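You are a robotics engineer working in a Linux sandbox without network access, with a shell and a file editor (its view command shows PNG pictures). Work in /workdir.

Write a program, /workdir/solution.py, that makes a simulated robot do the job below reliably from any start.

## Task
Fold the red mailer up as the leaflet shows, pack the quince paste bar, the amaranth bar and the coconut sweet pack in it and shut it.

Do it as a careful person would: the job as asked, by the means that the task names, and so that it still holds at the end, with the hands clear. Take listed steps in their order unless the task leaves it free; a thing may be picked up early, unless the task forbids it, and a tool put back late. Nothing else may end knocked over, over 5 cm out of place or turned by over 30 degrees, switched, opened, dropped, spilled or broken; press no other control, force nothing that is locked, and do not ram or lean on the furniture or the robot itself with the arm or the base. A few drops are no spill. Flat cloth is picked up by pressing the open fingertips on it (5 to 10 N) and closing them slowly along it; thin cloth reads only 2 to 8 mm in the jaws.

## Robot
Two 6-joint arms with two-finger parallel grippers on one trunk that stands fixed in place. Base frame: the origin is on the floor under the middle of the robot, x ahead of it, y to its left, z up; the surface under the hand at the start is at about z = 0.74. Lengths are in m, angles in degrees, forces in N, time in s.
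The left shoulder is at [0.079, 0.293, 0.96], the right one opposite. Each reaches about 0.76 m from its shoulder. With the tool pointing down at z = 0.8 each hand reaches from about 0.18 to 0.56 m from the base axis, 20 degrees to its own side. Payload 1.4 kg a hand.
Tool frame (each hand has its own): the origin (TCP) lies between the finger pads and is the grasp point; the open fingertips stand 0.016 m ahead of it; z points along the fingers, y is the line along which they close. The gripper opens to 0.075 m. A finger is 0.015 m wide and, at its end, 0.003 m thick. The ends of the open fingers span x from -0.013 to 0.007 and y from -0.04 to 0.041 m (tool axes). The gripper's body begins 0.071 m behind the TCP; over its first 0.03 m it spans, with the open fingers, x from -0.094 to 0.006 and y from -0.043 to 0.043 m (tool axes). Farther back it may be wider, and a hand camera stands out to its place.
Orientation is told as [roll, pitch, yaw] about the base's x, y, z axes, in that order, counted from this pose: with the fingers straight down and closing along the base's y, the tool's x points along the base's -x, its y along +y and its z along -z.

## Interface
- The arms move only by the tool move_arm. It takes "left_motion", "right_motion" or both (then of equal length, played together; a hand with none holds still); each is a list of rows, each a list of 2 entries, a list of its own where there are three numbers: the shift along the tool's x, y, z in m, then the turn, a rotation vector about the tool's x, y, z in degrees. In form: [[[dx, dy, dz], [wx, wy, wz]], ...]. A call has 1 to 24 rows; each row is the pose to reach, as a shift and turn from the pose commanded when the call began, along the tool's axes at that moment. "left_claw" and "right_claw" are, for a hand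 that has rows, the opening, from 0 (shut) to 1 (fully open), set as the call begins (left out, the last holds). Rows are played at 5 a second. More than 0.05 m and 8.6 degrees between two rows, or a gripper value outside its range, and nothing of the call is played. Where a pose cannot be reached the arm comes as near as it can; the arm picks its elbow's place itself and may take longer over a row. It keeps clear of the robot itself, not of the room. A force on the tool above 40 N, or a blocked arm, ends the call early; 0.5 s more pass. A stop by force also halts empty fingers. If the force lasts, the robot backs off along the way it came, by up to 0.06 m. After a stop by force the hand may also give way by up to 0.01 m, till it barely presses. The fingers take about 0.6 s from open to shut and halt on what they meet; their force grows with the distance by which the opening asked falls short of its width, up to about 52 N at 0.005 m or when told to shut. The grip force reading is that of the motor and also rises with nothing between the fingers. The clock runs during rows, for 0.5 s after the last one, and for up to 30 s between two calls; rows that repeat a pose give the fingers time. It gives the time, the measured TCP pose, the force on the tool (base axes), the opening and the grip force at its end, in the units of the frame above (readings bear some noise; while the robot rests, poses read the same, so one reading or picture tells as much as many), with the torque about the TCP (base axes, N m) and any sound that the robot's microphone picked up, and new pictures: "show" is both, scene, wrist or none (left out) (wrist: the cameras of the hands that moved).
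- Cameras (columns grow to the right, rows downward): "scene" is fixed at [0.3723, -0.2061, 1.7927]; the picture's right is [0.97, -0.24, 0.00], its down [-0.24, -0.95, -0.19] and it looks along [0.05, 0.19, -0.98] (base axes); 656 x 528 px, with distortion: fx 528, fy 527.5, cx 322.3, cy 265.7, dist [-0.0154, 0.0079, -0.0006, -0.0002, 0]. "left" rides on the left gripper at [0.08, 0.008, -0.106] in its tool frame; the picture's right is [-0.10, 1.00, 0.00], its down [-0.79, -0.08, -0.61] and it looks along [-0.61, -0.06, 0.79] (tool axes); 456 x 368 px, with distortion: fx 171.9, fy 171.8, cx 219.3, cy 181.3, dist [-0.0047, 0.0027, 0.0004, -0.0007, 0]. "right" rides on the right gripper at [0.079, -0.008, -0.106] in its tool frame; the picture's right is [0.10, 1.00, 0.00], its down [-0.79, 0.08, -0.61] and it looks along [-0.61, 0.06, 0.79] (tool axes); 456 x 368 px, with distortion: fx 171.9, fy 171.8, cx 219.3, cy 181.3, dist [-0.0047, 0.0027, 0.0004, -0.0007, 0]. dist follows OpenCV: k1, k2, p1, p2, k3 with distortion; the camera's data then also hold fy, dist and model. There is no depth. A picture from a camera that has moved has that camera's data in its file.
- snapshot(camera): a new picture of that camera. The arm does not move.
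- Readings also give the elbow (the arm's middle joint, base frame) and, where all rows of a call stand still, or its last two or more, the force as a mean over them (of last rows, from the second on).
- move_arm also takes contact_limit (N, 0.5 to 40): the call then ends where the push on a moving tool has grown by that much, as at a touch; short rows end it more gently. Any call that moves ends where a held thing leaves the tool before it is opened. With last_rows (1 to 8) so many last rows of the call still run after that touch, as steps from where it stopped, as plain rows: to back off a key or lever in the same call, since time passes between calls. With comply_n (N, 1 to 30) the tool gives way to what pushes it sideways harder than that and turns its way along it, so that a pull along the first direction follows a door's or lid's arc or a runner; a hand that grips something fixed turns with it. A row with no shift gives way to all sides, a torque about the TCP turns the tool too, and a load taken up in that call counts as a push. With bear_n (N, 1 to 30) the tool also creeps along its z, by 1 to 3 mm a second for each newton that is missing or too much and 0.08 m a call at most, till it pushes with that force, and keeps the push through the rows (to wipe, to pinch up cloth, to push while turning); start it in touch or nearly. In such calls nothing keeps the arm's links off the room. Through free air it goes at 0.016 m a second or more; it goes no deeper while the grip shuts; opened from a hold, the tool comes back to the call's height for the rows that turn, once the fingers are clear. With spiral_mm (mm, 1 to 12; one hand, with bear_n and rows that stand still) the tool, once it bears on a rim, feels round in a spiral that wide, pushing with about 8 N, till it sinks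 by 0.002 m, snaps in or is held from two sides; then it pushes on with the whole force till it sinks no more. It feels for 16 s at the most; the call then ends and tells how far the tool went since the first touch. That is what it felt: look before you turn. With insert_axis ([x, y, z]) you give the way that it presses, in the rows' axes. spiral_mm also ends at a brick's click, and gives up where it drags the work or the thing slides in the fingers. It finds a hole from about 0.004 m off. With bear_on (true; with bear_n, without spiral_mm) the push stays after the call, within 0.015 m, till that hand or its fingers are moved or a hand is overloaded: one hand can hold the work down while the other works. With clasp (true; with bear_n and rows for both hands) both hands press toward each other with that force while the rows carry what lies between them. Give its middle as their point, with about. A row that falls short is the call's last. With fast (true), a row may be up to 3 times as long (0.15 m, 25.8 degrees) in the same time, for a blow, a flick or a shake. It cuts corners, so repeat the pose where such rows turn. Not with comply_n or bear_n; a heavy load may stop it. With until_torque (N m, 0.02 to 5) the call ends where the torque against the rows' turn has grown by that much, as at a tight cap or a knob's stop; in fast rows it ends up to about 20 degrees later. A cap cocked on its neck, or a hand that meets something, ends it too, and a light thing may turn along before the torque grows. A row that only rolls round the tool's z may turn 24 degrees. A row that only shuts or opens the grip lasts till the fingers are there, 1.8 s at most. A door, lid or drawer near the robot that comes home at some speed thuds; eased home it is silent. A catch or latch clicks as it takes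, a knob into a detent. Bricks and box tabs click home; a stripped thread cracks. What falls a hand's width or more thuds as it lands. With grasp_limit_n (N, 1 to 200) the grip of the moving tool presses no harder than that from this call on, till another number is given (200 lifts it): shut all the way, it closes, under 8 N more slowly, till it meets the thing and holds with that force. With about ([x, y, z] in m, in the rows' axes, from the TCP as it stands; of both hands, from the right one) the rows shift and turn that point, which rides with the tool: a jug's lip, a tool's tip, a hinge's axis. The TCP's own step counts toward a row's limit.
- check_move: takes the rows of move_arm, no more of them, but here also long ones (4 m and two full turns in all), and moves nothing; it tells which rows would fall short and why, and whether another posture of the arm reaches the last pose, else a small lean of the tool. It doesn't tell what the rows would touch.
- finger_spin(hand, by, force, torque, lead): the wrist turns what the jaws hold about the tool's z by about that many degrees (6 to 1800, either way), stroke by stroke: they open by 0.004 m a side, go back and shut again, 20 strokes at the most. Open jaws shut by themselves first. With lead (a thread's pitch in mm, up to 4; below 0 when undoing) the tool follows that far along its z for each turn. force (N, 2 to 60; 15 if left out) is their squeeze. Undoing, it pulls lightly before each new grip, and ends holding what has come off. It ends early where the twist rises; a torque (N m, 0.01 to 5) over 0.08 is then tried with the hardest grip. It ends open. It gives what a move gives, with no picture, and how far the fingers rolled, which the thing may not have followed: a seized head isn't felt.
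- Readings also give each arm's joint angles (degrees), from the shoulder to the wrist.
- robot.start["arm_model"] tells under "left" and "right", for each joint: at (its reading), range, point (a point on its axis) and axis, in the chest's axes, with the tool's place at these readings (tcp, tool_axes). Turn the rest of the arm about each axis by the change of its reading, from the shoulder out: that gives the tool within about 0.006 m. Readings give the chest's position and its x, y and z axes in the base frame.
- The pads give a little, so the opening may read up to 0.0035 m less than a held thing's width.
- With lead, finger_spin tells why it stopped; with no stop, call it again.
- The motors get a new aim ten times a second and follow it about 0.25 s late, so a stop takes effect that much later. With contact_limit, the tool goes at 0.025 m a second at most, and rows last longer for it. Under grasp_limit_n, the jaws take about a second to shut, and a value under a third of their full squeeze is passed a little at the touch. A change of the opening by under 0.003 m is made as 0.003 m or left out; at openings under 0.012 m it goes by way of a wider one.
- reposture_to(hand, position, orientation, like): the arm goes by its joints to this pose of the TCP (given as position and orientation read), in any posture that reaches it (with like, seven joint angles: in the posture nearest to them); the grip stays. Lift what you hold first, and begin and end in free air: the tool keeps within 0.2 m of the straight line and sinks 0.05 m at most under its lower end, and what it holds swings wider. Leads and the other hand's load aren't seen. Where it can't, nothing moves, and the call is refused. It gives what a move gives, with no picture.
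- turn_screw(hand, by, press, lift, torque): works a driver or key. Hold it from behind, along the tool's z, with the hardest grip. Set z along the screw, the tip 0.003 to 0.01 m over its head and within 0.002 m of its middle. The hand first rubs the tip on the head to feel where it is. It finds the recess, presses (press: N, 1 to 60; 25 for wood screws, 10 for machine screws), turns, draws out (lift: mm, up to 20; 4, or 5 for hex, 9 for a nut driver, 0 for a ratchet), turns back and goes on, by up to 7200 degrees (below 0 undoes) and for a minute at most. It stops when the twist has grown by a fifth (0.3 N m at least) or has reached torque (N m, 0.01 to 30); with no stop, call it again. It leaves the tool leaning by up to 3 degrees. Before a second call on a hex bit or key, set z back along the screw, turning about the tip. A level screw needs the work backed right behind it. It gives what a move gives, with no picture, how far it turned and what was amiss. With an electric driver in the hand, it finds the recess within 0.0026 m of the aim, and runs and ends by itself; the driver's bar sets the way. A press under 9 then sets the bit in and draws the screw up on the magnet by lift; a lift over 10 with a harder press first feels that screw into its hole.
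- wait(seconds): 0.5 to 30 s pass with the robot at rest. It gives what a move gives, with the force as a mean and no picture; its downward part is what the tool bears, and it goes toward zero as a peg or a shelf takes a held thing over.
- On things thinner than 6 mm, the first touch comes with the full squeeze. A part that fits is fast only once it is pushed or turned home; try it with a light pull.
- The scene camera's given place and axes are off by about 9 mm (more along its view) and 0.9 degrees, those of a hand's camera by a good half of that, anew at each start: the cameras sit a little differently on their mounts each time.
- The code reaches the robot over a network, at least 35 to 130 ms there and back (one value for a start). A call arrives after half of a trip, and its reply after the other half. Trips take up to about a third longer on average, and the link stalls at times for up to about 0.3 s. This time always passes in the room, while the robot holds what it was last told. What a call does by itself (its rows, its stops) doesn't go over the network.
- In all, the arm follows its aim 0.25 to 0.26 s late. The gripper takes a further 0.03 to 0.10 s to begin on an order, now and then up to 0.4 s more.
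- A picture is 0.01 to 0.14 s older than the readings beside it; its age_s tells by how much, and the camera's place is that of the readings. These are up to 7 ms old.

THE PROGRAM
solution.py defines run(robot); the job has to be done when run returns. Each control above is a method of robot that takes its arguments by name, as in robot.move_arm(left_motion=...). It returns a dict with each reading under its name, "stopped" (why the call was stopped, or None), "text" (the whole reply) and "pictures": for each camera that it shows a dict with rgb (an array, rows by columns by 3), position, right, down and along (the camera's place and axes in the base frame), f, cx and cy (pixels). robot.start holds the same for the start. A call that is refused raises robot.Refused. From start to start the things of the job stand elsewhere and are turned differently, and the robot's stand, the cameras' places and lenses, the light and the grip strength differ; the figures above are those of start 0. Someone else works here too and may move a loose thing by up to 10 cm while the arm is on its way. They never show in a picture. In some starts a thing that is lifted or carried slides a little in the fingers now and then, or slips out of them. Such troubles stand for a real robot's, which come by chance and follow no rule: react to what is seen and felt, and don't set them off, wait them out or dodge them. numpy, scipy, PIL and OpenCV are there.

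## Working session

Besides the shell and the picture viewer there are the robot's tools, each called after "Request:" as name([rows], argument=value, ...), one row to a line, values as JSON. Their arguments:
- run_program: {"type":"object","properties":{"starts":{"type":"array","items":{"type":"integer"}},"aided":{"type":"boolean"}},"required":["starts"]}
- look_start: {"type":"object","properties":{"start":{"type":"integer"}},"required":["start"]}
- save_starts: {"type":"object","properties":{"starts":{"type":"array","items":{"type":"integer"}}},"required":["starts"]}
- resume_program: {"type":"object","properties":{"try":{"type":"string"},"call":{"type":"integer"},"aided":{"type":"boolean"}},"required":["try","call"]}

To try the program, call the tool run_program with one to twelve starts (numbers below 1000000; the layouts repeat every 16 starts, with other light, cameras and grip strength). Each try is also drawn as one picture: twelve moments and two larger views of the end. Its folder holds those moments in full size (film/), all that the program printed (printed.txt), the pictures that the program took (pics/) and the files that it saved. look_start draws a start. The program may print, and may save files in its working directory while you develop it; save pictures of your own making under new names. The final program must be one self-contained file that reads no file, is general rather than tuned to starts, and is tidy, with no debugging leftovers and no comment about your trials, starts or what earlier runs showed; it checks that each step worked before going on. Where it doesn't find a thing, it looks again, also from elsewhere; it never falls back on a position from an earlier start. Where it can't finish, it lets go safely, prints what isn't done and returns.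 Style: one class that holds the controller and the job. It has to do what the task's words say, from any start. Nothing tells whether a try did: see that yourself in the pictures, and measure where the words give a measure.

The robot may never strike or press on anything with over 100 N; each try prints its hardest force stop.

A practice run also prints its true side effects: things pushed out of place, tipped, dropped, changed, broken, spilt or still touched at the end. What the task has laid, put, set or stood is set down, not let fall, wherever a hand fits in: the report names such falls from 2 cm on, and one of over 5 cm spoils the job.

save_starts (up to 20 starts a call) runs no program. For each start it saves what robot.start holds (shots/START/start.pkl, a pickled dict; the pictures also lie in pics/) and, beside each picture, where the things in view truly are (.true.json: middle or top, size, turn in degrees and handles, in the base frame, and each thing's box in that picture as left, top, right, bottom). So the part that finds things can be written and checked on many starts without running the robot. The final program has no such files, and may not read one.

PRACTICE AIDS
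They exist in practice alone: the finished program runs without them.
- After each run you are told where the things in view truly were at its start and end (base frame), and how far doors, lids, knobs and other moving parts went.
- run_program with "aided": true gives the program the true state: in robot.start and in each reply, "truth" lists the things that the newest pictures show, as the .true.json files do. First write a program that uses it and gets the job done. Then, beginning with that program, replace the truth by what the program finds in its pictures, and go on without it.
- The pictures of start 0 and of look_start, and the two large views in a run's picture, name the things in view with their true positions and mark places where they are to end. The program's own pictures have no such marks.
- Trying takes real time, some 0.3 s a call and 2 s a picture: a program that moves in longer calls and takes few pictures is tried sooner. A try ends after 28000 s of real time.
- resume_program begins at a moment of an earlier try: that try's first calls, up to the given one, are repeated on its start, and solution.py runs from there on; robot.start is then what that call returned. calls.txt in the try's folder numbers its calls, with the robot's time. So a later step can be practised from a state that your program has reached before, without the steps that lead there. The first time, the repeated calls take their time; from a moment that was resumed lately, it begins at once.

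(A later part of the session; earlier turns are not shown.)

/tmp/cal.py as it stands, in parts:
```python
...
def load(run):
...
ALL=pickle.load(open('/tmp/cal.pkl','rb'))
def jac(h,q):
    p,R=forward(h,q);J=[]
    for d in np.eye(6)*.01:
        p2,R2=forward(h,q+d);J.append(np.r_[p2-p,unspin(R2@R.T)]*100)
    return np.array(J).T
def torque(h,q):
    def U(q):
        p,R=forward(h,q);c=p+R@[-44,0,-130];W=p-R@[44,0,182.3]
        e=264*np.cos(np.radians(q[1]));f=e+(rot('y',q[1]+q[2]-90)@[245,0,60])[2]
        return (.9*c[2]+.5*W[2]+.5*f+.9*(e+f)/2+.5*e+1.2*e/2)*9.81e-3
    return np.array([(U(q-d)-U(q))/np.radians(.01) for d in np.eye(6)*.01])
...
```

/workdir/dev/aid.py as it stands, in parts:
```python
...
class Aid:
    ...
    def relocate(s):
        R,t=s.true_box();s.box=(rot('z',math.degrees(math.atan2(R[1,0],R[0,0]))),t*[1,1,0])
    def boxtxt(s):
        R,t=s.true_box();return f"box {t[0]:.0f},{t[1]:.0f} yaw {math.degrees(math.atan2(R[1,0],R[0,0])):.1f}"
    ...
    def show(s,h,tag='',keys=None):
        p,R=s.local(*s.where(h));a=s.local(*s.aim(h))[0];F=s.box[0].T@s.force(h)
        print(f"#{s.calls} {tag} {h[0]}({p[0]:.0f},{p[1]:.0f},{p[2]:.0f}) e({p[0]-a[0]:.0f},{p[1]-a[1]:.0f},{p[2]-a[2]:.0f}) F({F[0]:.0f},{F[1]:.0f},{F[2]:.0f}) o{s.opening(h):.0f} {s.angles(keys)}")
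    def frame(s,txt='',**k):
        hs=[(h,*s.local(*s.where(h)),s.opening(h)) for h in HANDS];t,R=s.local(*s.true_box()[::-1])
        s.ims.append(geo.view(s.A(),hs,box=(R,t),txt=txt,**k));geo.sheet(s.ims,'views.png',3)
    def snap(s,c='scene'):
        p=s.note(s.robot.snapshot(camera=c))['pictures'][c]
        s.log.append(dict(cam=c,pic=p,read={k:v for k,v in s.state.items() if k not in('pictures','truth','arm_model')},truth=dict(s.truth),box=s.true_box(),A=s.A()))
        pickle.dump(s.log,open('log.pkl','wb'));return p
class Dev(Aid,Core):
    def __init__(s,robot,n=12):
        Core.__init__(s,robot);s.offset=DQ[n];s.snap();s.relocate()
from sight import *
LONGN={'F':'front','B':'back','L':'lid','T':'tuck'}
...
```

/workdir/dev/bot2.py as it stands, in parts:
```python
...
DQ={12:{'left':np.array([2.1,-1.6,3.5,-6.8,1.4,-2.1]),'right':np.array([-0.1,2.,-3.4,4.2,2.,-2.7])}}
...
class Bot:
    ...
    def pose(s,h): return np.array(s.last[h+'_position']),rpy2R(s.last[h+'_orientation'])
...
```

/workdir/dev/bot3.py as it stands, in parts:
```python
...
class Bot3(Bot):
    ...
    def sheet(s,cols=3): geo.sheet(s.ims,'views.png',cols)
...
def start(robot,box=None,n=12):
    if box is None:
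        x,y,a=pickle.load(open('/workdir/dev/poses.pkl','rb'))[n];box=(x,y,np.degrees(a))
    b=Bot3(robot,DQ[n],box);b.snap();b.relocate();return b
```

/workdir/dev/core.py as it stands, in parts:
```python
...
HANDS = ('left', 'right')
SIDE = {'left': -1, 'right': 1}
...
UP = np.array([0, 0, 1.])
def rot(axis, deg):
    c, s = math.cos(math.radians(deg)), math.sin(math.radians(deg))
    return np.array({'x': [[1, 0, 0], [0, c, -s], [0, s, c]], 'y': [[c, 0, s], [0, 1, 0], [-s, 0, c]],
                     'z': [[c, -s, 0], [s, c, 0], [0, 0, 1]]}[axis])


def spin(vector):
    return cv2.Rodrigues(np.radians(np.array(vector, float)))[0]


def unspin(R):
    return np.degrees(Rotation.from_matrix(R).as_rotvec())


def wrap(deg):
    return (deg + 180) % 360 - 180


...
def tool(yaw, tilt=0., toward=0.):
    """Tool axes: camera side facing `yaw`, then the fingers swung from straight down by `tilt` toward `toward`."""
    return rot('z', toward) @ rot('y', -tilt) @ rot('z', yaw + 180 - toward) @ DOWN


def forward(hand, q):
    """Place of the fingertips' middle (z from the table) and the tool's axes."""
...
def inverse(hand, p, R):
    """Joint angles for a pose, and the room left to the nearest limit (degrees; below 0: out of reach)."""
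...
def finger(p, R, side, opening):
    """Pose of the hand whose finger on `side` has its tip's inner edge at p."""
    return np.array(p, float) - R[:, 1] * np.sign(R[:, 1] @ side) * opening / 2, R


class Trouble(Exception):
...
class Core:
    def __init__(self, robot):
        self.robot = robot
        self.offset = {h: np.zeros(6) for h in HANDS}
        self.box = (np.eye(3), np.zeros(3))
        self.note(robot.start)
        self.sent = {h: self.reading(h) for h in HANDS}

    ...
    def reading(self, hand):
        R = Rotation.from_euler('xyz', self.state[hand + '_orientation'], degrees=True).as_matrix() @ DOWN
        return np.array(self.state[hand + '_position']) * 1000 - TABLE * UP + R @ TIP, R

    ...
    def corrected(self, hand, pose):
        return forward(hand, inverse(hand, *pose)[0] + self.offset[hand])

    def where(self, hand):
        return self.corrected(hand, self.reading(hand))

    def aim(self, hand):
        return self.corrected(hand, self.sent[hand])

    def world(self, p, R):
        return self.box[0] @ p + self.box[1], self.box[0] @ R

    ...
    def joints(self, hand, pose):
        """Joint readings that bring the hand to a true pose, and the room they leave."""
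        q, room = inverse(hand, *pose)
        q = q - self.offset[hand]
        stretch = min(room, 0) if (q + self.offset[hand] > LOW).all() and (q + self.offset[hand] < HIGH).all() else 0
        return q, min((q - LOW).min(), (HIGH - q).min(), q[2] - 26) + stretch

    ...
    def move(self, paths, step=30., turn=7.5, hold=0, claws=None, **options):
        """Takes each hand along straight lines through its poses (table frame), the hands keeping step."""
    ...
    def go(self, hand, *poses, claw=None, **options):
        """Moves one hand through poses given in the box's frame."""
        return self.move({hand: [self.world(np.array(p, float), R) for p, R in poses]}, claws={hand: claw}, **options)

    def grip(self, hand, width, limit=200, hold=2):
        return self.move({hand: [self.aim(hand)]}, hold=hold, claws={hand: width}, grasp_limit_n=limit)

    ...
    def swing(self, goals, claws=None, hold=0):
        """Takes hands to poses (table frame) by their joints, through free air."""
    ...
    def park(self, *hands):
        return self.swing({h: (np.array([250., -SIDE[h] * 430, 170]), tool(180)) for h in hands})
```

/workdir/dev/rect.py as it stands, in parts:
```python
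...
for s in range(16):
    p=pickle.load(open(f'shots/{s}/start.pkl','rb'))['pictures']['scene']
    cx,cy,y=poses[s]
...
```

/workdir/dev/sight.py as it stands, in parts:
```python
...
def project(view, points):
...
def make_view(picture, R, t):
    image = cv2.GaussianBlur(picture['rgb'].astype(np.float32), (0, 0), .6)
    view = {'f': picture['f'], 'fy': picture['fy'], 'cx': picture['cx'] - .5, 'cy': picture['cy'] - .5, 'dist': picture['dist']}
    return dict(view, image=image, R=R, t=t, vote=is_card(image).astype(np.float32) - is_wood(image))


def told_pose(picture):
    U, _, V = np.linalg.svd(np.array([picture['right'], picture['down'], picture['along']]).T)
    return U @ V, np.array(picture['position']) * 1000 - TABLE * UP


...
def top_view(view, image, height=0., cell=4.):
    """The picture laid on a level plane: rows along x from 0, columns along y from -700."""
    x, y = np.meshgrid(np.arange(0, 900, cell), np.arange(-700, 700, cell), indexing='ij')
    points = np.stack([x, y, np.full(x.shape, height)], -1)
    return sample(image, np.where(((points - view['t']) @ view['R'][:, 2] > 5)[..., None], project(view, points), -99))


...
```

```bash
cd /workdir; cat > /tmp/c4.py <<'E'
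import sys;sys.path.insert(0,'/tmp')
from cal import *
np.set_printoptions(precision=1)
def fw(hand,q,e):
    turn=spin([e[0],e[1],0])@rot('z',q[0])
    A=turn@rot('x',e[2])@rot('y',q[1])@spin([e[3],0,e[4]]);B=A@rot('y',q[2]-90)@spin([e[5],0,e[6]]);P=B@rot('y',q[3]-90)
    R=P@rot('x',90-q[4])@rot('z',-q[5])@DOWN
    p=[60,-300,220]+e[7:10]+turn@[20,0,0]+A@[0,0,264]+B@[245,0,60]+P@[0,0,-74]+R@[44,0,182.3]
    return (MIRROR@p,MIRROR@R@MIRROR) if hand=='left' else (p,R)
def model2(h,d,x):
    q=d['q']+x[:6]+x[12:18]*d['tq']+x[28:34]*(d['q']-[30,40,80,45,90,0])/57
    p,R=fw(h,q,x[18:28]);return R@spin(x[9:12])@d['mR'],p+R@(d['mt']+x[6:9]),p,R
M={'none':[],'g':range(12,18),'tilt':[18,19],'x2':[20],'up':[21,22],'roll':[22],'fore':[23,24],'tr':[25,26,27],'k':range(28,34)}
for r,DD in ALL.items():
    for h,D in DD.items():
        D=[d for d in D if d['n']>30]
        for i,d in enumerate(D):
            d['tq']=torque(h,d['q']);J=jac(h,d['q']);p,R=forward(h,d['q']);arm=R@d['mt'];J[:3]+=np.cross(np.radians(J[3:].T),arm).T
            d['W']=np.linalg.inv(np.linalg.cholesky(d['S']*.1+J@J.T*.1**2+np.diag([.1]*3+[.004]*3)))
        print(r,h,len(D))
        for mode in ('g','g tilt','g roll','g x2','g fore','g tr','g k','g tilt roll tr k'):
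            I=list(range(12))+[i for m in mode.split() for i in M[m]];sl=np.r_[[4]*6,[5]*3,[.5]*3,[1]*6,[2]*7,[5]*3,[1]*6]
            def full(y): x=np.zeros(34);x[I]=y;return x
            def res(y):
                x=full(y);o=[x/sl]
                for d in D:
                    R,t,_,_=model2(h,d,x);o.append(d['W']@np.r_[d['t']-t,unspin(d['R']@R.T)])
                return np.concatenate(o)
            s=least_squares(res,np.zeros(len(I)),loss='soft_l1');x=full(s.x);E=[]
            for d in D:
                R,t,p,Rp=model2(h,d,x);dR=d['R']@R.T;E.append(np.r_[d['t']+dR@(p-t)-p,unspin(dR)*10])
            print(f'  {mode:8} {s.cost:.0f}',np.std(E,0),s.x[18:] if mode!='g' else x[:18])
E
python3 /tmp/c4.py | cut -c1-200
```

```text
12 left 25
  g        279 [2.3 4.4 1.1 7.6 7.  2.7] [ 2.2 -5.3  5.7 -6.1  1.8 -1.8 -7.2 -0.7  4.2  0.2 -0.2  0.  -0.   0.3 -0.3  0.5  0.2  0. ]
  g tilt   258 [2.4 4.4 1.7 7.5 6.8 2.9] [-0.9 -0.5]
  g roll   272 [2.1 4.3 1.3 8.5 6.  2.6] [-1.2]
  g x2     268 [2.2 4.3 1.1 7.5 7.  3.1] [-1.2]
  g fore   267 [2.1 4.4 1.1 6.5 6.3 3.2] [ 1.  -0.3]
  g tr     64 [1.3 1.7 0.9 4.5 3.7 2.1] [-19.1   7.5  -0.4]
  g k      254 [2.8 3.4 1.2 7.4 6.7 2.8] [ 1.   0.2  0.9 -0.9 -0.1 -0. ]
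  g tilt roll tr k 50 [1.2 1.6 0.8 4.5 3.2 1.8] [  0.2  -0.8  -0.3 -19.2   6.7  -1.6   0.1  -0.3  -0.1  -0.3  -0.4  -0. ]
12 right 25
  g        160 [1.5 2.3 1.  2.6 4.4 1.3] [ 0.2  3.6 -3.   4.   1.7 -2.7  1.7  1.1  5.6 -0.1 -0.3 -0.1 -0.  -0.1 -0.1  0.5  0.7  0. ]
  g tilt   144 [1.3 2.1 0.9 3.  4.8 1.6] [ 1.  -1.1]
  g roll   160 [1.5 2.3 1.  2.6 4.4 1.3] [0.]
  g x2     159 [1.5 2.3 1.  2.6 4.5 1.5] [0.3]
  g fore   154 [1.4 2.2 0.9 2.6 4.6 1.6] [-0.   0.4]
  g tr     48 [0.8 0.6 0.6 1.7 3.6 1.2] [12.   2.9 -3.7]
  g k      143 [1.3 1.4 0.9 2.6 4.4 2.9] [-0.8 -1.8  0.7  0.6 -0.3  0.1]
  g tilt roll tr k 45 [0.8 0.6 0.5 1.7 3.6 1. ] [-0.  -0.1  0.  12.6  3.5 -4.1  0.1 -0.3 -0.4 -0.2 -0.4 -0. ]
2 left 26
  g        102 [1.2 1.6 2.6 4.4 3.8 2. ] [ 0.2 -1.2 -0.7 -0.5  1.1  0.1 -6.6  4.8  5.4  0.1  0.6 -0.1 -0.   0.1  0.2  0.4  0.3  0. ]
  g tilt   83 [1.1 1.7 2.2 4.1 3.5 1.7] [-0.2 -0.9]
  g roll   95 [1.1 1.6 2.6 3.7 3.5 1.9] [-1.]
  g x2     97 [1.2 1.6 2.5 4.3 3.8 1.7] [-0.5]
  g fore   102 [1.2 1.5 2.6 4.3 3.8 1.9] [-0.  -0.1]
  g tr     89 [1.2 1.7 2.5 4.3 3.4 1.9] [-0.6  3.7 -1.6]
  g k      101 [1.2 1.5 2.5 4.4 3.8 2. ] [ 0.1 -0.2  0.2  0.5 -0.  -0. ]
  g tilt roll tr k 74 [1.  1.8 2.2 3.9 3.3 1.6] [-0.3 -0.5 -0.3  0.4  3.3 -1.4  0.1 -0.2 -0.1  0.4 -0.3  0. ]
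2 right 24
  g        108 [0.8 2.1 1.3 2.7 3.7 1.9] [-0.7  1.5 -2.2  2.3 -0.4  1.3  1.8 -2.9  4.5  0.3  0.6  0.1 -0.  -0.   0.1  0.6 -0.4  0. ]
  g tilt   103 [0.8 1.9 1.3 3.2 3.9 1.9] [ 0.2 -0.8]
  g roll   104 [0.8 2.1 1.3 2.5 3.8 1.8] [-0.6]
  g x2     108 [0.8 2.1 1.3 2.7 3.7 1.9] [-0.1]
  g fore   107 [0.8 2.1 1.3 2.5 3.7 1.8] [-0.2  0.1]
  g tr     63 [0.9 1.  0.9 2.2 3.3 1.8] [ 9.9  0.7 -3.4]
  g k      105 [0.8 1.8 1.2 2.7 3.8 2.4] [-0.4 -0.5  0.2 -0.1  0.2 -0.1]
  g tilt roll tr k 57 [0.8 1.  1.1 2.3 3.2 1.5] [-0.3  0.  -0.4 10.5  0.5 -2.7  0.2 -0.  -0.3 -0.1 -0.  -0. ]
19 left 26
  g        209 [1.5 3.8 1.6 7.7 6.1 1.9] [ 1.1 -4.4  2.  -4.4  0.5 -0.2 -4.5 -4.4  4.8  0.1  0.4  0.1  0.   0.2  0.2 -0.2  1.5  0. ]
  g tilt   194 [1.7 3.7 2.  7.8 5.7 2.3] [-1.   0.6]
  g roll   204 [1.4 3.8 1.6 8.4 5.8 1.9] [-0.9]
  g x2     205 [1.6 3.8 1.5 7.5 6.2 2.2] [-0.5]
  g fore   205 [1.5 4.  1.5 7.2 5.9 1.8] [ 0.4 -0.3]
  g tr     87 [1.  2.  1.4 6.3 4.2 1.7] [-14.7   1.2   0.8]
  g k      195 [1.8 3.1 1.6 7.6 5.8 2.6] [ 0.9  0.1  0.4  0.2 -0.4 -0. ]
  g tilt roll tr k 84 [1.  1.9 1.4 6.3 4.3 1.6] [  0.2  -0.4  -0.1 -15.1   1.    1.1   0.1  -0.4   0.1   0.1  -0.5  -0. ]
19 right 24
  g        142 [2.  1.6 1.4 5.1 6.  2.4] [  0.7  -1.5   1.2  -1.4   0.6  -4.8 -12.5   1.6  -2.4   0.3  -0.3  -0.1  -0.    0.1  -0.    0.4   0.5   0. ]
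  g tilt   134 [2.  1.6 1.3 4.9 5.8 2.5] [-0.3 -0.7]
  g roll   142 [2.  1.6 1.4 5.2 5.9 2.4] [-0.1]
  g x2     141 [2.  1.5 1.5 5.1 6.  2.4] [-0.3]
  g fore   142 [2.  1.6 1.4 5.1 6.  2.5] [ 0.1 -0. ]
  g tr     111 [1.7 1.5 1.4 5.1 5.8 2.3] [-4.2  4.5 -0.5]
  g k      137 [2.1 1.6 1.3 5.  5.9 2.2] [ 0.3  1.   0.5 -0.3 -0.2 -0. ]
  g tilt roll tr k 101 [1.8 1.4 1.2 4.6 5.5 2.2] [-0.2 -0.5 -0.1 -4.2  3.7 -0.5  0.2 -0.4  0.4 -0.1 -0.2 -0.1]
```

```bash
cd /workdir; cat > /tmp/c5.py <<'E'
import sys;sys.path.insert(0,'/tmp')
src=open('/tmp/c4.py').read().split("for r,DD in ALL")[0];exec(src)
import cv2
def prep(h,D):
    for i,d in enumerate(D):
        d['tq']=torque(h,d['q']);J=jac(h,d['q']);p,R=forward(h,d['q']);arm=R@d['mt'];J[:3]+=np.cross(np.radians(J[3:].T),arm).T
        d['W']=np.linalg.inv(np.linalg.cholesky(d['S']*.1+J@J.T*.1**2+np.diag([.1]*3+[.004]*3)))
def fit2(h,D,mode,flex=0):
    I=list(range(12))+[i for m in mode.split() for i in M[m]];sl=np.r_[[4]*6,[6]*3,[.5]*3,[1]*6,[2]*7,12,12,4,[1]*6]
    def full(y): x=np.zeros(34);x[12:18]=flex;x[I]=y;return x
    def res(y):
        x=full(y);o=[y/sl[I]]
        for d in D:
            R,t,_,_=model2(h,d,x);o.append(d['W']@np.r_[d['t']-t,unspin(d['R']@R.T)])
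        return np.concatenate(o)
    s=least_squares(res,np.zeros(len(I)),loss='soft_l1');return full(s.x),s.cost
OUT={}
for r,DD in ALL.items():
    L=pickle.load(open(f'runs/018_start{r}/log.pkl','rb'))
    for h,D in DD.items():
        D=[d for d in D if d['n']>30];prep(h,D)
        xg,cg=fit2(h,D,'g tr');x,c=fit2(h,D,'tr');OUT[int(r),h]=x
        E=[]
        for k in range(3):
            xs,_=fit2(h,D[k::3],'tr');E+=[model2(h,d,xs)[2]-model2(h,d,x)[2] for d in D]
        print(r,h,f'{cg:.0f} {c:.0f}','flex',xg[13:17],'off',x[:6],'mount',x[6:12],'tr',x[25:28],'8view',np.sqrt(np.mean(np.square(E),0)))
        P=[l['pic'] for l in L if l['cam']==h];im=np.percentile([p['rgb'][...,0] for p in P],75,axis=0).astype(np.float32)
        d=D[0];v=make_view(P[0],spin(x[9:12])@d['mR'],d['mt']+x[6:9]);o=[]
        for s in (1,-1):
            a=project(v,np.array([7,s*39,0.]));j,i=int(a[0])-14,int(a[1])-14;c=cv2.resize(im[i:i+28,j:j+28],None,fx=8,fy=8,interpolation=cv2.INTER_CUBIC)
            c=cv2.cvtColor(np.uint8(np.clip(c*1.5,0,255)),cv2.COLOR_GRAY2BGR)
            for p in ([7,s*37.5,0],[7,s*40.5,0],[-6,s*37.5,0],[7,s*37.5,-10]): cv2.circle(c,tuple(np.int32((project(v,np.array(p,float))-[j,i]+.5)*8)),2,(0,0,255),-1)
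            o.append(c)
        OUT.setdefault('im',[]).append(np.vstack(o))
cv2.imwrite('/tmp/a.png',np.hstack(OUT.pop('im')));pickle.dump(OUT,open('dev/cal3.pkl','wb'))
E
python3 /tmp/c5.py | cut -c1-220
```

```text
12 left 61 64 flex [0.  0.1 0.2 0.1] off [-0.   0.   0.1 -4.8  1.4 -4. ] mount [-7.3 -0.6  4.6  0.2 -0.2  0. ] tr [-19.6   7.6   0.5] 8view [0.3 0.4 0.9]
12 right 47 54 flex [-0.   0.3  0.3  1. ] off [ 0.8  0.1 -0.3  3.2  1.9 -2.1] mount [ 2.1  0.1  1.4 -0.3 -0.3 -0. ] tr [11.8  2.9 -4.8] 8view [0.4 0.4 0.5]
2 left 89 99 flex [0.1 0.2 0.3 0.6] off [-0.3 -0.2  0.4 -0.2  1.  -0.3] mount [-6.2  4.5  3.1  0.1  0.6 -0. ] tr [-1.8  3.6 -1.4] 8view [0.7 0.7 0.6]
2 right 62 70 flex [0.1 0.1 0.5 0.4] off [-0.2 -0.5  0.9  1.7 -0.4  1.8] mount [ 2.6 -2.6  1.8  0.3  0.6  0.1] tr [ 9.5 -0.1 -2.6] 8view [0.3 0.6 1.4]
19 left 85 96 flex [ 0.1 -0.   0.5  1. ] off [-0.1 -0.1 -0.1 -3.4  0.4 -1.4] mount [-4.6 -3.7  7.4  0.3  0.4  0.1] tr [-15.5   1.    1.9] 8view [1.3 1.6 3.4]
19 right 110 116 flex [ 0.1 -0.   0.6 -0.1] off [ 0.  -0.2  0.5 -1.4  0.6 -5.5] mount [-12.2   0.9  -2.2   0.3  -0.4  -0.1] tr [-5.   4.2  1.5] 8view [0.8 0.8 1. ]
```

View /tmp/a.png

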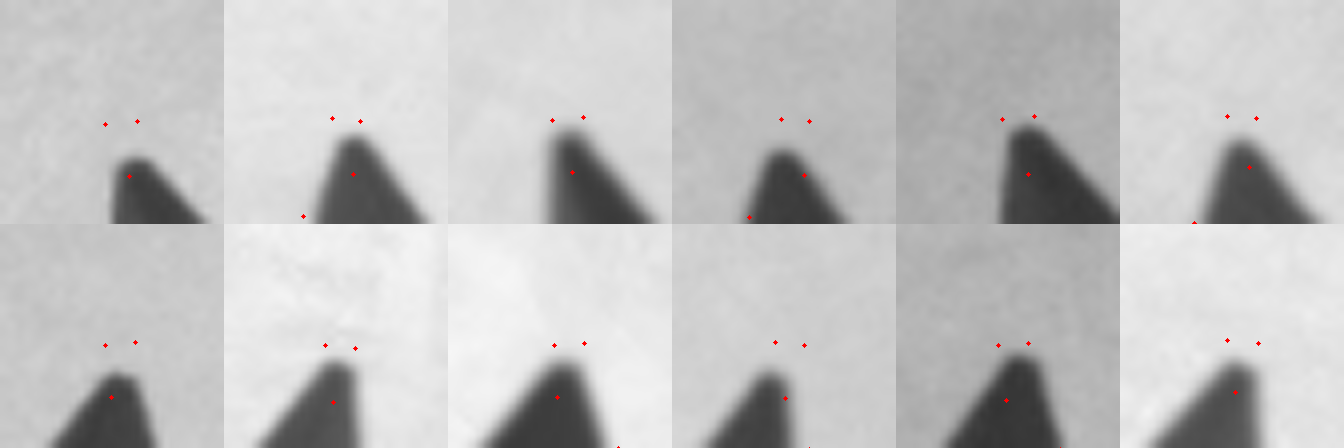

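```bash
cd /workdir
cat > /tmp/lay.py <<'E'
import sys,pickle,json;sys.path.insert(0,'/workdir/dev')
from aid import *
ims=[]
for s in range(16):
    st=pickle.load(open(f'shots/{s}/start.pkl','rb'));p=st['pictures']['scene'];v=make_view(p,*told_pose(p))
    im=np.uint8(np.clip(top_view(v,v['image'])[::-1,::-1,::-1]*1.2,0,255)).copy()
    for x in (200,400,600): cv2.line(im,(0,225-x//4),(350,225-x//4),(255,255,255),1)
    for y in (-300,0,300): cv2.line(im,(175-y//4,0),(175-y//4,225),(255,255,255),1)
    cv2.putText(im,str(s),(4,20),0,.7,(0,255,255),2);ims.append(im)
geo.sheet(ims,'/tmp/a.png',4)
E
python3 /tmp/lay.py; python3 -c "
import json,glob
d=json.load(open(glob.glob('/workdir/shots/3/**/*scene*.true.json',recursive=True)[0])) if glob.glob('/workdir/shots/3/**/*scene*.true.json',recursive=True) else None
print(str(d)[:1500])"; ls pics | head -5; ls shots/3
```

```text
{'time_s': 0.0, 'things': [{'name': 'red mailer', 'centre': [0.475, -0.072, 0.741], 'size': [0.196, 0.118, 0.003], 'yaw': -54.0, 'tilt': 0, 'foot_top_z': [0.74, 0.743], 'box': [287, 216, 396, 317]}, {'name': 'quince paste bar', 'centre': [0.386, 0.192, 0.75], 'size': [0.044, 0.085, 0.02], 'yaw': -78.0, 'tilt': 0, 'foot_top_z': [0.74, 0.76]}, {'name': 'red mailer inside', 'top': [0.479, -0.069, 0.743], 'size': [0.152, 0.091], 'yaw': -54.0}, {'name': 'amaranth bar', 'centre': [0.504, 0.41, 0.749], 'size': [0.044, 0.085, 0.018], 'yaw': -97.0, 'tilt': 0, 'foot_top_z': [0.74, 0.758], 'box': [97, 233, 126, 276]}, {'name': 'coconut sweet pack', 'centre': [0.448, -0.377, 0.749], 'size': [0.044, 0.085, 0.018], 'yaw': -29.0, 'tilt': 0, 'foot_top_z': [0.74, 0.758], 'box': [464, 257, 511, 295]}, {'name': 'red mailer left front ear', 'centre': [0.334, -0.026, 0.741], 'handles': [[0.325, -0.007, 0.741]], 'moves':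 'turns', 'axis': [0.8, 0.59, 0.0], 'pivot': [0.348, -0.048, 0.741], 'now': -0.0, 'shut_open': [90.0, 0.0], 'box': [304, 317, 334, 347]}, {'name': 'red mailer front wall', 'centre': [0.405, -0.124, 0.741], 'moves': 'turns', 'axis': [-0.59, 0.8, 0.0], 'pivot': [0.428, -0.107, 0.741], 'now': 0.0, 'shut_open': [90.0, 0.0], 'box': [322, 261, 411, 332]}, {'name': 'red mailer left outer wall', 'centre': [0.4, 0.031, 0.741], 'moves': 'turns', 'axis': [0.8, 0.59, 0.0], 'pivot': [0.417, 0.007, 0.741], 'now': -0.0, 'shut_open': [90.0, 0.0], 'box': [264, 271, 321, 334]}, {'name': 'red mailer 
pics
start.pkl
```

View /tmp/a.png

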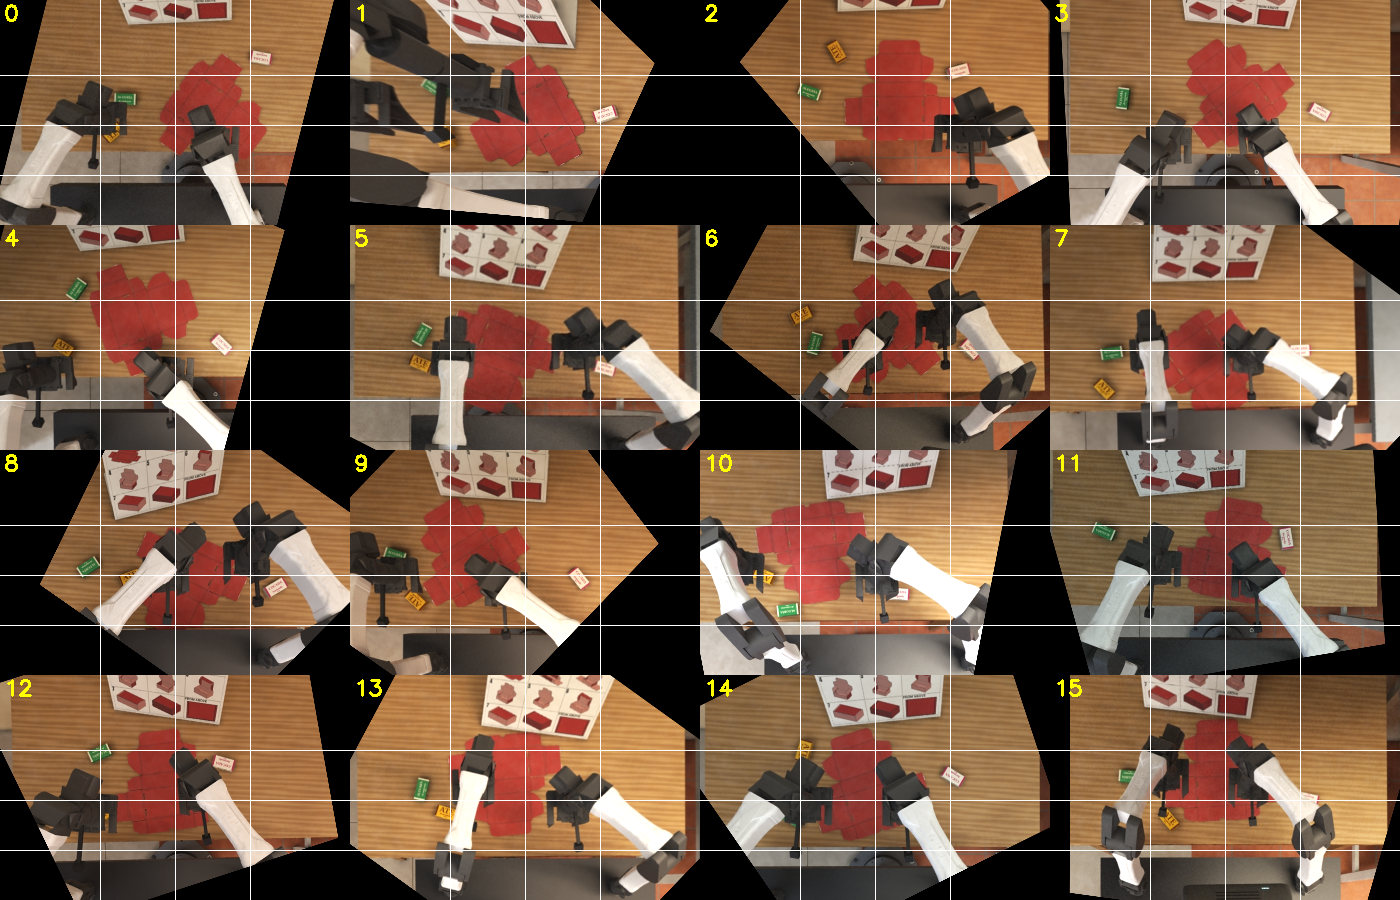

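```bash
cd /workdir; python3 - <<'E'
s=open('dev/core.py').read()
s=s.replace("self.offset = {h: np.zeros(6) for h in HANDS}","self.offset = {h: np.zeros(6) for h in HANDS}\n        self.stand = {h: np.zeros(3) for h in HANDS}")
s=s.replace("""        return forward(hand, inverse(hand, *pose)[0] + self.offset[hand])
""","""        p, R = forward(hand, inverse(hand, *pose)[0] + self.offset[hand])
        return p + self.stand[hand], R
""")
s=s.replace("q, room = inverse(hand, *pose)\n        q = q - self.offset[hand]","q, room = inverse(hand, pose[0] - self.stand[hand], pose[1])\n        q = q - self.offset[hand]")
open('dev/core.py','w').write(s)
s=open('dev/aid.py').read()
s=s.replace("""class Dev(Aid,Core):
    def __init__(s,robot,n=12):
        Core.__init__(s,robot);s.offset=DQ[n];s.snap();s.relocate()
""","")
s+='''
from job import Job
CAL=pickle.load(open('/workdir/dev/cal3.pkl','rb'))
class Dev(Aid,Job):
    def __init__(s,robot,n=None):
        Job.__init__(s,robot)
        import os;n=int(os.getcwd().split('start')[-1]);s.n=n
        for h in HANDS:
            x=CAL[n,h];s.offset[h]=x[:6];s.stand[h]=x[25:28]*[1,-SIDE[h]*-1 if h=='right' else -1,1]
        s.edge={12:255,2:280,19:280}[n];s.snap();s.relocate()
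    def locate(s): s.snap();s.relocate();print(s.boxtxt())
'''
open('dev/aid.py','w').write(s)
E
cat > dev/job.py <<'E'
from sight import *

CENTROID = np.array([0, 55., 0])
PRESS_SPOTS = np.array([(u, v, 0.) for u, v in [(0, -80), (0, 0), (0, 90), (0, 170), (0, 250)] + [
    (s * u, v) for s in (1, -1) for u, v in [(185, 0), (110, 0), (70, -80), (70, 90), (85, 185)]]])


def yaw_of(R):
    return math.degrees(math.atan2(R[1, 0], R[0, 0]))


def bearing(hand, p):
    """Direction and distance from the hand's shoulder to a point."""
    x, y = p[0] - 60, p[1] + 300 * SIDE[hand]
    return math.degrees(math.atan2(y, x)), math.hypot(x, y)


def upright(hand, p):
    """A pose with the fingers down, or as near to that as the reach allows."""
    toward, far = bearing(hand, p)
    return p, tool(180, min(40., max(0., far - 400) / 4), toward)


class Job(Core):
    def stroke(self, course, spots):
        """The poses of both hands, as far as they can follow the blank's course on these two spots."""
        poses = []
        for R, t in course:
            left, right = spots @ R.T + t
            pair = {'left': upright('left', left), 'right': upright('right', right)}
            if left[1] - right[1] < 130 or min(left[0], right[0]) < max(self.edge + 25, 240) or any(
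                    self.joints(h, pose)[1] < 6 for h, pose in pair.items()):
                break
            poses.append(pair)
        return poses

    def slide(self, x, y, yaw):
        """Slides the flat blank under two pressing hands, till its centroid and direction are as given."""
        for _ in range(8):
            centre, now = self.box[0] @ CENTROID + self.box[1], yaw_of(self.box[0])
            shift, turn = np.array([x, y, 0]) - centre, wrap(yaw - now)
            if np.linalg.norm(shift) < 20 and abs(turn) < 7:
                return
            course = [(centre + k * shift, now) for k in np.linspace(0, 1, int(np.linalg.norm(shift) / 25) + 2)]
            course += [(centre + shift, now + k * turn) for k in np.linspace(0, 1, int(abs(turn) / 8) + 2)[1:]]
            course = [(rot('z', a), c - rot('z', a) @ CENTROID) for c, a in course]
            pairs = [np.array([a, b]) for a in PRESS_SPOTS for b in PRESS_SPOTS if 190 < np.linalg.norm(a - b) < 340]
            poses = max((self.stroke(course, pair) for pair in pairs), key=lambda P: len(P) and
                        len(P) - max(bearing(h, pair[h][0])[1] for pair in P for h in HANDS) / 200)
            self.swing({h: (p + 70 * UP, R) for h, (p, R) in poses[0].items()}, {h: 0 for h in HANDS})
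            self.move({h: [(p + 10 * UP, R)] for h, (p, R) in poses[0].items()})
            self.move({h: [self.aim(h)] for h in HANDS}, hold=6, bear_n=4)
            for h in HANDS: self.show(h,'down')
            self.sent = {h: self.reading(h) for h in HANDS}
            low = {h: self.where(h)[0][2] - 1.5 for h in HANDS}
            self.move({h: [(pair[h][0] + low[h] * UP, pair[h][1]) for pair in poses[1:]] for h in HANDS}, hold=2, bear_n=4)
            for h in HANDS: self.show(h,'end')
            self.sent = {h: self.reading(h) for h in HANDS}
            self.move({h: [(self.aim(h)[0] + 70 * UP, self.aim(h)[1])] for h in HANDS})
            self.locate()
        raise Trouble('the blank could not be slid into place')
E
cat > solution.py <<'E'
import sys,time
sys.path.insert(0,'/workdir/dev')
from aid import *
def run(robot):
    b=Dev(robot);print(b.boxtxt(),b.stand)
    b.slide(400,0,0)
    print(b.state['t'],b.calls)
E
sed -i "s/x\[25:28\]\*\[1,-SIDE\[h\]\*-1 if h=='right' else -1,1\]/x[25:28]*[1,SIDE[h],1]/" dev/aid.py; grep -n "stand" dev/aid.py
```

```text
63:            x=CAL[n,h];s.offset[h]=x[:6];s.stand[h]=x[25:28]*[1,SIDE[h],1]
```

Request:
run_program(starts=[12], aided=true)

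```text
start 12: the program crashed; ended at 59 s after 49 calls; force stops 0; side effects: none; picture: runs/019_start12/film.png
truly, at the start (base frame, m): red mailer middle [0.386, 0.015, 0.741], turned -84.0 degrees; quince paste bar middle [0.333, 0.281, 0.75], turned -149.0 degrees; red mailer inside top [0.39, 0.016, 0.743], turned -84.0 degrees; amaranth bar middle [0.581, 0.278, 0.749], turned 22.0 degrees; coconut sweet pack middle [0.531, -0.208, 0.749], turned -17.0 degrees; red mailer right front ear middle [0.314, -0.115, 0.741], turned to -0.0 degrees (shut 90.0, open 0.0); red mailer right outer wall middle [0.401, -0.112, 0.741], turned to -0.0 degrees (shut 90.0, open 0.0); red mailer right wall top middle [0.404, -0.144, 0.741], turned to 0.0 degrees (shut 90.0, open 0.0); red mailer right inner wall middle [0.408, -0.175, 0.741], turned to 0.0 degrees (shut 90.0, open 0.0); red mailer front wall middle [0.299, 0.005, 0.741], turned to 0.0 degrees (shut 90.0, open 0.0); red mailer right back ear middle [0.486, -0.096, 0.741], turned to 0.0 degrees (shut 90.0, open 0.0); red mailer left front ear middle [0.287, 0.126, 0.741], turned to -0.0 degrees (shut 90.0, open 0.0); red mailer left inner wall middle [0.365, 0.206, 0.741], turned to 0.0 degrees (shut 90.0, open 0.0); red mailer left wall top middle [0.369, 0.174, 0.741], turned to 0.0 degrees (shut 90.0, open 0.0); red mailer left outer wall middle [0.372, 0.142, 0.741], turned to -0.0 degrees (shut 90.0, open 0.0); red mailer back wall middle [0.474, 0.025, 0.741], turned to -0.0 degrees (shut 90.0, open 0.0)
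truly, at the end (base frame, m): red mailer middle [0.386, -0.063, 0.742], turned -8.0 degrees; quince paste bar middle [0.333, 0.281, 0.75], turned -149.0 degrees; red mailer inside top [0.387, -0.059, 0.743], turned -8.0 degrees; amaranth bar middle [0.581, 0.278, 0.749], turned 22.0 degrees; coconut sweet pack middle [0.558, -0.218, 0.749], turned -44.0 degrees; red mailer left lid wing middle [0.305, 0.126, 0.742], turned to 0.0 degrees (shut 90.0, open 0.0); red mailer front wall middle [0.374, -0.15, 0.741], turned to 0.0 degrees (shut 90.0, open 0.0); red mailer left front ear middle [0.254, -0.132, 0.742], turned to 0.3 degrees (shut 90.0, open 0.0); red mailer lid middle [0.412, 0.109, 0.742], turned to 0.0 degrees (shut 90.0, open 0.0); red mailer left back ear middle [0.279, 0.04, 0.742], turned to 0.2 degrees (shut 90.0, open 0.0); red mailer left outer wall middle [0.26, -0.045, 0.742], turned to 0.0 degrees (shut 90.0, open 0.0); red mailer tuck flap middle [0.423, 0.191, 0.742], turned to 0.6 degrees (shut 90.0, open 0.0); red mailer back wall middle [0.399, 0.024, 0.742], turned to -0.0 degrees (shut 90.0, open 0.0); red mailer left wall top middle [0.228, -0.04, 0.742], turned to 0.0 degrees (shut 90.0, open 0.0); red mailer left inner wall middle [0.197, -0.036, 0.742], turned to 0.0 degrees (shut 90.0, open 0.0); red mailer right front ear middle [0.494, -0.166, 0.742], turned to 0.2 degrees (shut 90.0, open 0.0)
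truly, parts that move: red mailer right front ear turns from 90 (shut) to 0 (open) degrees: -0 at the start, -0 to 0.2 on the way, 0.2 at the end; red mailer right outer wall turns from 90 (shut) to 0 (open) degrees: -0 at the start, -0 to -0 on the way, 0 at the end; red mailer right wall top turns from 90 (shut) to 0 (open) degrees: 0 at the start, 0 to 0.4 on the way, 0.3 at the end; red mailer right inner wall turns from 90 (shut) to 0 (open) degrees: 0 at the start, 0 to 0.2 on the way, 0.2 at the end; red mailer front wall turns from 90 (shut) to 0 (open) degrees: 0 at the start, 0 to 0.1 on the way, 0 at the end; red mailer right back ear turns from 90 (shut) to 0 (open) degrees: 0 at the start, 0 to 0.2 on the way, 0.2 at the end; red mailer left front ear turns from 90 (shut) to 0 (open) degrees: -0 at the start, -0 to 0.3 on the way, 0.3 at the end; red mailer left inner wall turns from 90 (shut) to 0 (open) degrees: 0 at the start, 0 to 0 on the way, 0 at the end
) F(0,-1,1) o0  |50,-36,1 r0,0,47
box 356,-38 yaw -36.4
#10 down l(-88,183,-1) e(-3,-2,-11) F(-1,-0,2) o0  |-0,-0,1 r-0,-0,-0
#10 down r(-1,-79,0) e(-1,1,-10) F(-1,-1,2) o0  |-0,-0,1 r-0,-0,-0
#11 end l(-127,116,-0) e(6,5,2) F(3,2,3) o0  |21,-7,1 r-0,-0,16
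#11 end r(85,-57,0) e(-8,-5,1) F(-3,-3,4) o0  |21,-7,1 r-0,-0,16
box 369,-57 yaw -20.7
#16 down l(-93,182,-0) e(-8,-3,-10) F(-1,0,2) o0  |-0,-0,0 r0,-0,0
#16 down r(10,-76,0) e(10,4,-10) F(-1,-1,4) o0  |-0,-0,0 r0,-0,0
#17 end l(-108,162,0) e(9,6,2) F(3,3,6) o0  |7,-5,1 r-0,-0,7
#17 end r(50,-65,-0) e(-6,-3,1) F(-3,-2,4) o0  |7,-5,1 r-0,-0,7
box 375,-64 yaw -14.1
#22 down l(-96,179,-0) e(-11,-6,-10) F(-1,1,3) o0  |-0,-0,0 r-0,0,-0
#22 down r(-65,-78,-0) e(5,2,-10) F(-1,-1,5) o0  |-0,-0,0 r-0,0,-0
#23 end l(-97,178,-0) e(8,4,2) F(3,3,8) o0  |6,0,0 r-0,-0,3
#23 end r(-32,-81,-0) e(-6,-1,1) F(-3,-2,5) o0  |6,0,0 r-0,-0,3
box 380,-65 yaw -11.3
#28 down l(-94,181,-0) e(-9,-4,-10) F(-1,0,2) o0  |0,-0,0 r-0,0,0
#28 down r(-64,-79,0) e(6,1,-10) F(-1,-1,2) o0  |0,-0,0 r-0,0,0
#29 end l(-95,181,-0) e(7,3,1) F(4,2,8) o0  |3,-0,1 r-0,0,1
#29 end r(-42,-81,-0) e(-7,-2,1) F(-3,-1,5) o0  |3,-0,1 r-0,0,1
box 383,-66 yaw -9.8
#34 down l(-93,181,-1) e(-8,-4,-11) F(-1,1,3) o0  |0,-0,0 r-0,0,-0
#34 down r(-63,-77,-0) e(7,3,-10) F(-1,-0,3) o0  |0,-0,0 r-0,0,-0
#35 end l(-93,183,-0) e(7,2,2) F(4,2,9) o0  |1,1,0 r-0,-0,0
#35 end r(-48,-79,0) e(-8,-2,2) F(-2,-1,4) o0  |1,1,0 r-0,-0,0
box 384,-65 yaw -9.3
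#40 down l(-93,183,-0) e(-8,-2,-10) F(-0,0,3) o0  |0,0,0 r-0,-0,0
#40 down r(-62,-78,-0) e(8,2,-10) F(-1,-1,4) o0  |0,0,0 r-0,-0,0
#41 end l(-94,184,-0) e(6,2,2) F(3,2,8) o0  |1,1,1 r-0,-0,0
#41 end r(-49,-79,0) e(-7,-2,2) F(-3,-1,4) o0  |1,1,1 r-0,-0,0
box 385,-64 yaw -8.8
#46 down l(-92,183,-0) e(-7,-2,-10) F(-1,-0,3) o0  |0,-0,0 r-0,0,0
#46 down r(-63,-79,0) e(7,1,-10) F(-1,-1,3) o0  |0,-0,0 r-0,0,0
#47 end l(-93,183,-1) e(6,2,1) F(4,2,9) o0  |1,1,1 r-0,-0,0
#47 end r(-50,-79,-0) e(-6,-1,1) F(-3,-1,4) o0  |1,1,1 r-0,-0,0
box 386,-63 yaw -8.3
Traceback (most recent call last):
  File "solution.py", line 6, in run
    b.slide(400,0,0)
    ~~~~~~~^^^^^^^^^
  File "/workdir/dev/job.py", line 61, in slide
    raise Trouble('the blank could not be slid into place')
core.Trouble: the blank could not be slid into place
```

```bash
cd /workdir; cat > solution.py <<'E'
import sys,time
sys.path.insert(0,'/workdir/dev')
from aid import *
K=['F','lfe','rfe','B']
def run(robot):
    b=Dev(robot);b.park('left');h='right';u=20
    def P(t,v=-48,z=3,op=75,yaw=180): return finger([u,v,z],tool(yaw,t,-90),[0,1,0],op)
    print([(t,int(b.joints(h,b.world(*P(t)))[1])) for t in range(-60,80,10)])
    b.swing({h:b.world(*P(-2,-46,50))},{h:75});b.go(h,P(-2,-46,10),hold=2);b.show(h,'hover',K)
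    b.go(h,P(-2,-46,-10),step=10,hold=1);b.show(h,'press',K)
    b.go(h,P(-2,-52,-10,62),claw=58,hold=3,grasp_limit_n=25);b.show(h,'shut',K)
    for t in range(10,61,10):
        b.go(h,P(t-5,-55,-10,60),P(t,-55,-10,60));b.show(h,f'roll{t}',K);print(b.state[h+'_grip_force'],b.state[h+'_wrist_torque'])
    b.frame();b.grip(h,75);b.shift(h,30*UP);b.snap();b.show(h,'free',K)
E
```

```text
(no output)
```

Request:
resume_program(try="019_start12", call=49, aided=true)

```text
start 12: the program crashed; ended at 71 s after 10 calls; force stops 0; side effects: sweets box is still touched; picture: runs/020_start12/film.png
truly, at the start (base frame, m): red mailer middle [0.386, 0.015, 0.741], turned -84.0 degrees; quince paste bar middle [0.333, 0.281, 0.75], turned -149.0 degrees; red mailer inside top [0.39, 0.016, 0.743], turned -84.0 degrees; amaranth bar middle [0.581, 0.278, 0.749], turned 22.0 degrees; coconut sweet pack middle [0.531, -0.208, 0.749], turned -17.0 degrees; red mailer right front ear middle [0.314, -0.115, 0.741], turned to -0.0 degrees (shut 90.0, open 0.0); red mailer right outer wall middle [0.401, -0.112, 0.741], turned to -0.0 degrees (shut 90.0, open 0.0); red mailer right wall top middle [0.404, -0.144, 0.741], turned to 0.0 degrees (shut 90.0, open 0.0); red mailer right inner wall middle [0.408, -0.175, 0.741], turned to 0.0 degrees (shut 90.0, open 0.0); red mailer front wall middle [0.299, 0.005, 0.741], turned to 0.0 degrees (shut 90.0, open 0.0); red mailer right back ear middle [0.486, -0.096, 0.741], turned to 0.0 degrees (shut 90.0, open 0.0); red mailer left front ear middle [0.287, 0.126, 0.741], turned to -0.0 degrees (shut 90.0, open 0.0); red mailer left inner wall middle [0.365, 0.206, 0.741], turned to 0.0 degrees (shut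 90.0, open 0.0); red mailer left wall top middle [0.369, 0.174, 0.741], turned to 0.0 degrees (shut 90.0, open 0.0); red mailer left outer wall middle [0.372, 0.142, 0.741], turned to -0.0 degrees (shut 90.0, open 0.0); red mailer back wall middle [0.474, 0.025, 0.741], turned to -0.0 degrees (shut 90.0, open 0.0)
truly, at the end (base frame, m): red mailer middle [0.386, -0.063, 0.742], turned -8.0 degrees; quince paste bar middle [0.333, 0.281, 0.75], turned -149.0 degrees; red mailer inside top [0.387, -0.059, 0.743], turned -8.0 degrees; amaranth bar middle [0.581, 0.278, 0.749], turned 22.0 degrees; coconut sweet pack middle [0.558, -0.218, 0.749], turned -44.0 degrees; red mailer front wall middle [0.373, -0.15, 0.743], turned to 3.6 degrees (shut 90.0, open 0.0); red mailer right front ear middle [0.493, -0.167, 0.743], turned to 0.3 degrees (shut 90.0, open 0.0); red mailer right outer wall middle [0.512, -0.082, 0.742], turned to 0.1 degrees (shut 90.0, open 0.0); red mailer left front ear middle [0.254, -0.132, 0.743], turned to 0.3 degrees (shut 90.0, open 0.0); red mailer right wall top middle [0.544, -0.086, 0.742], turned to 0.3 degrees (shut 90.0, open 0.0); red mailer back wall middle [0.399, 0.024, 0.742], turned to 0.0 degrees (shut 90.0, open 0.0); red mailer left outer wall middle [0.26, -0.045, 0.742], turned to 0.1 degrees (shut 90.0, open 0.0); red mailer right inner wall middle [0.576, -0.091, 0.742], turned to 0.2 degrees (shut 90.0, open 0.0); red mailer right back ear middle [0.518, 0.005, 0.742], turned to 0.2 degrees (shut 90.0, open 0.0); red mailer left wall top middle [0.228, -0.041, 0.742], turned to 0.0 degrees (shut 90.0, open 0.0); red mailer left back ear middle [0.279, 0.04, 0.742], turned to 0.2 degrees (shut 90.0, open 0.0)
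truly, parts that move: red mailer right front ear turns from 90 (shut) to 0 (open) degrees: -0 at the start, -0 to 0.3 on the way, 0.3 at the end; red mailer right outer wall turns from 90 (shut) to 0 (open) degrees: -0 at the start, -0 to 0.1 on the way, 0.1 at the end; red mailer right wall top turns from 90 (shut) to 0 (open) degrees: 0 at the start, 0 to 0.4 on the way, 0.3 at the end; red mailer right inner wall turns from 90 (shut) to 0 (open) degrees: 0 at the start, 0 to 0.2 on the way, 0.2 at the end; red mailer front wall turns from 90 (shut) to 0 (open) degrees: 0 at the start, 0 to 12.7 on the way, 3.6 at the end; red mailer right back ear turns from 90 (shut) to 0 (open) degrees: 0 at the start, 0 to 0.2 on the way, 0.2 at the end; red mailer left front ear turns from 90 (shut) to 0 (open) degrees: -0 at the start, -0 to 0.3 on the way, 0.3 at the end; red mailer left inner wall turns from 90 (shut) to 0 (open) degrees: 0 at the start, 0 to 0 on the way, 0 at the end
[(-60, 27), (-50, 37), (-40, 47), (-30, 57), (-20, 62), (-10, 61), (0, 53), (10, 43), (20, 32), (30, 19), (40, 4), (50, -17), (60, -32), (70, -40)]
#4 hover r(22,-85,11) e(2,-1,2) F(-1,-0,1) o75 B=-0 F=0 lfe=0 rfe=0 |0,0,1 r0,-0,0
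#5 press r(21,-85,-3) e(1,-1,8) F(0,-4,17) o74 B=-0 F=0 lfe=0 rfe=0 |0,0,0 r0,0,0
#6 shut r(21,-85,-3) e(1,-2,8) F(1,-4,16) o60 B=-0 F=0 lfe=0 rfe=0 |-0,-0,1 r0,0,0
#7 roll10 r(21,-86,4) e(1,-1,9) F(-0,-3,13) o60 B=0 F=13 lfe=0 rfe=0 |-0,-0,0 r0,-0,0
11.1 [0.55, -0.08, 0.03]
#8 roll20 r(21,-85,9) e(1,-2,9) F(0,-1,14) o58 B=0 F=4 lfe=0 rfe=0 |-0,-0,0 r0,0,0
0.0 [0.35, -0.02, 0.02]
#9 roll30 r(22,-84,15) e(2,-3,10) F(0,0,13) o58 B=0 F=4 lfe=0 rfe=0 |-0,-0,0 r0,0,0
0.1 [0.3, -0.07, -0.07]
#10 roll40 r(22,-81,21) e(2,-3,11) F(-0,1,11) o58 B=0 F=4 lfe=0 rfe=0 |-0,-0,0 r0,0,-0
0.1 [0.26, -0.09, -0.03]
Traceback (most recent call last):
  File "solution.py", line 13, in run
    b.go(h,P(t-5,-55,-10,60),P(t,-55,-10,60));b.show(h,f'roll{t}',K);print(b.state[h+'_grip_force'],b.state[h+'_wrist_torque'])
    ~~~~^^^^^^^^^^^^^^^^^^^^^^^^^^^^^^^^^^^^^
  File "/workdir/dev/core.py", line 167, in go
    return self.move({hand: [self.world(np.array(p, float), R) for p, R in poses]}, claws={hand: claw}, **options)
           ~~~~~~~~~^^^^^^^^^^^^^^^^^^^^^^^^^^^^^^^^^^^^^^^^^^^^^^^^^^^^^^^^^^^^^^^^^^^^^^^^^^^^^^^^^^^^^^^^^^^^^^
  File "/workdir/dev/core.py", line 161, in move
    raise Trouble(f'the {h} hand cannot reach {P[i + 1][0].round()} {q.round()}')
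core.Trouble: the right hand cannot reach [ 395. -142.   11.] [ 35.  76.  46.  90. 119.  56.]
```

```bash
cd /workdir; cat > solution.py <<'E'
import sys,time
sys.path.insert(0,'/workdir/dev')
from aid import *
K=['F']
def run(robot):
    b=Dev(robot);b.park('left');h='right';u=20
    def P(t,v=-48,z=3,op=75,yaw=180): return finger([u,v,z],tool(yaw,t,-90),[0,1,0],op)
    b.swing({h:b.world(*P(-2,-46,50))},{h:75});b.go(h,P(-2,-46,10),hold=2);b.show(h,'hover',K)
    b.go(h,P(-2,-46,-18),step=10,hold=1);b.show(h,'press',K)
    b.go(h,P(-2,-52,-18,62),claw=52,hold=2,grasp_limit_n=24);b.show(h,'shut',K);print(b.state[h+'_grip_force'],b.state[h+'_wrist_torque'])
    for t in (22,37):
        b.go(h,*[P(a,-57,-18,58) for a in np.arange(t-(15 if t<30 else 7.5),t+1,7.5)]);b.show(h,f'roll{t}',K);print(b.state[h+'_grip_force'],b.state[h+'_wrist_torque'])
    b.grip(h,75);b.shift(h,50*UP);b.snap();b.show(h,'free',K)
E
```

```text
(no output)
```

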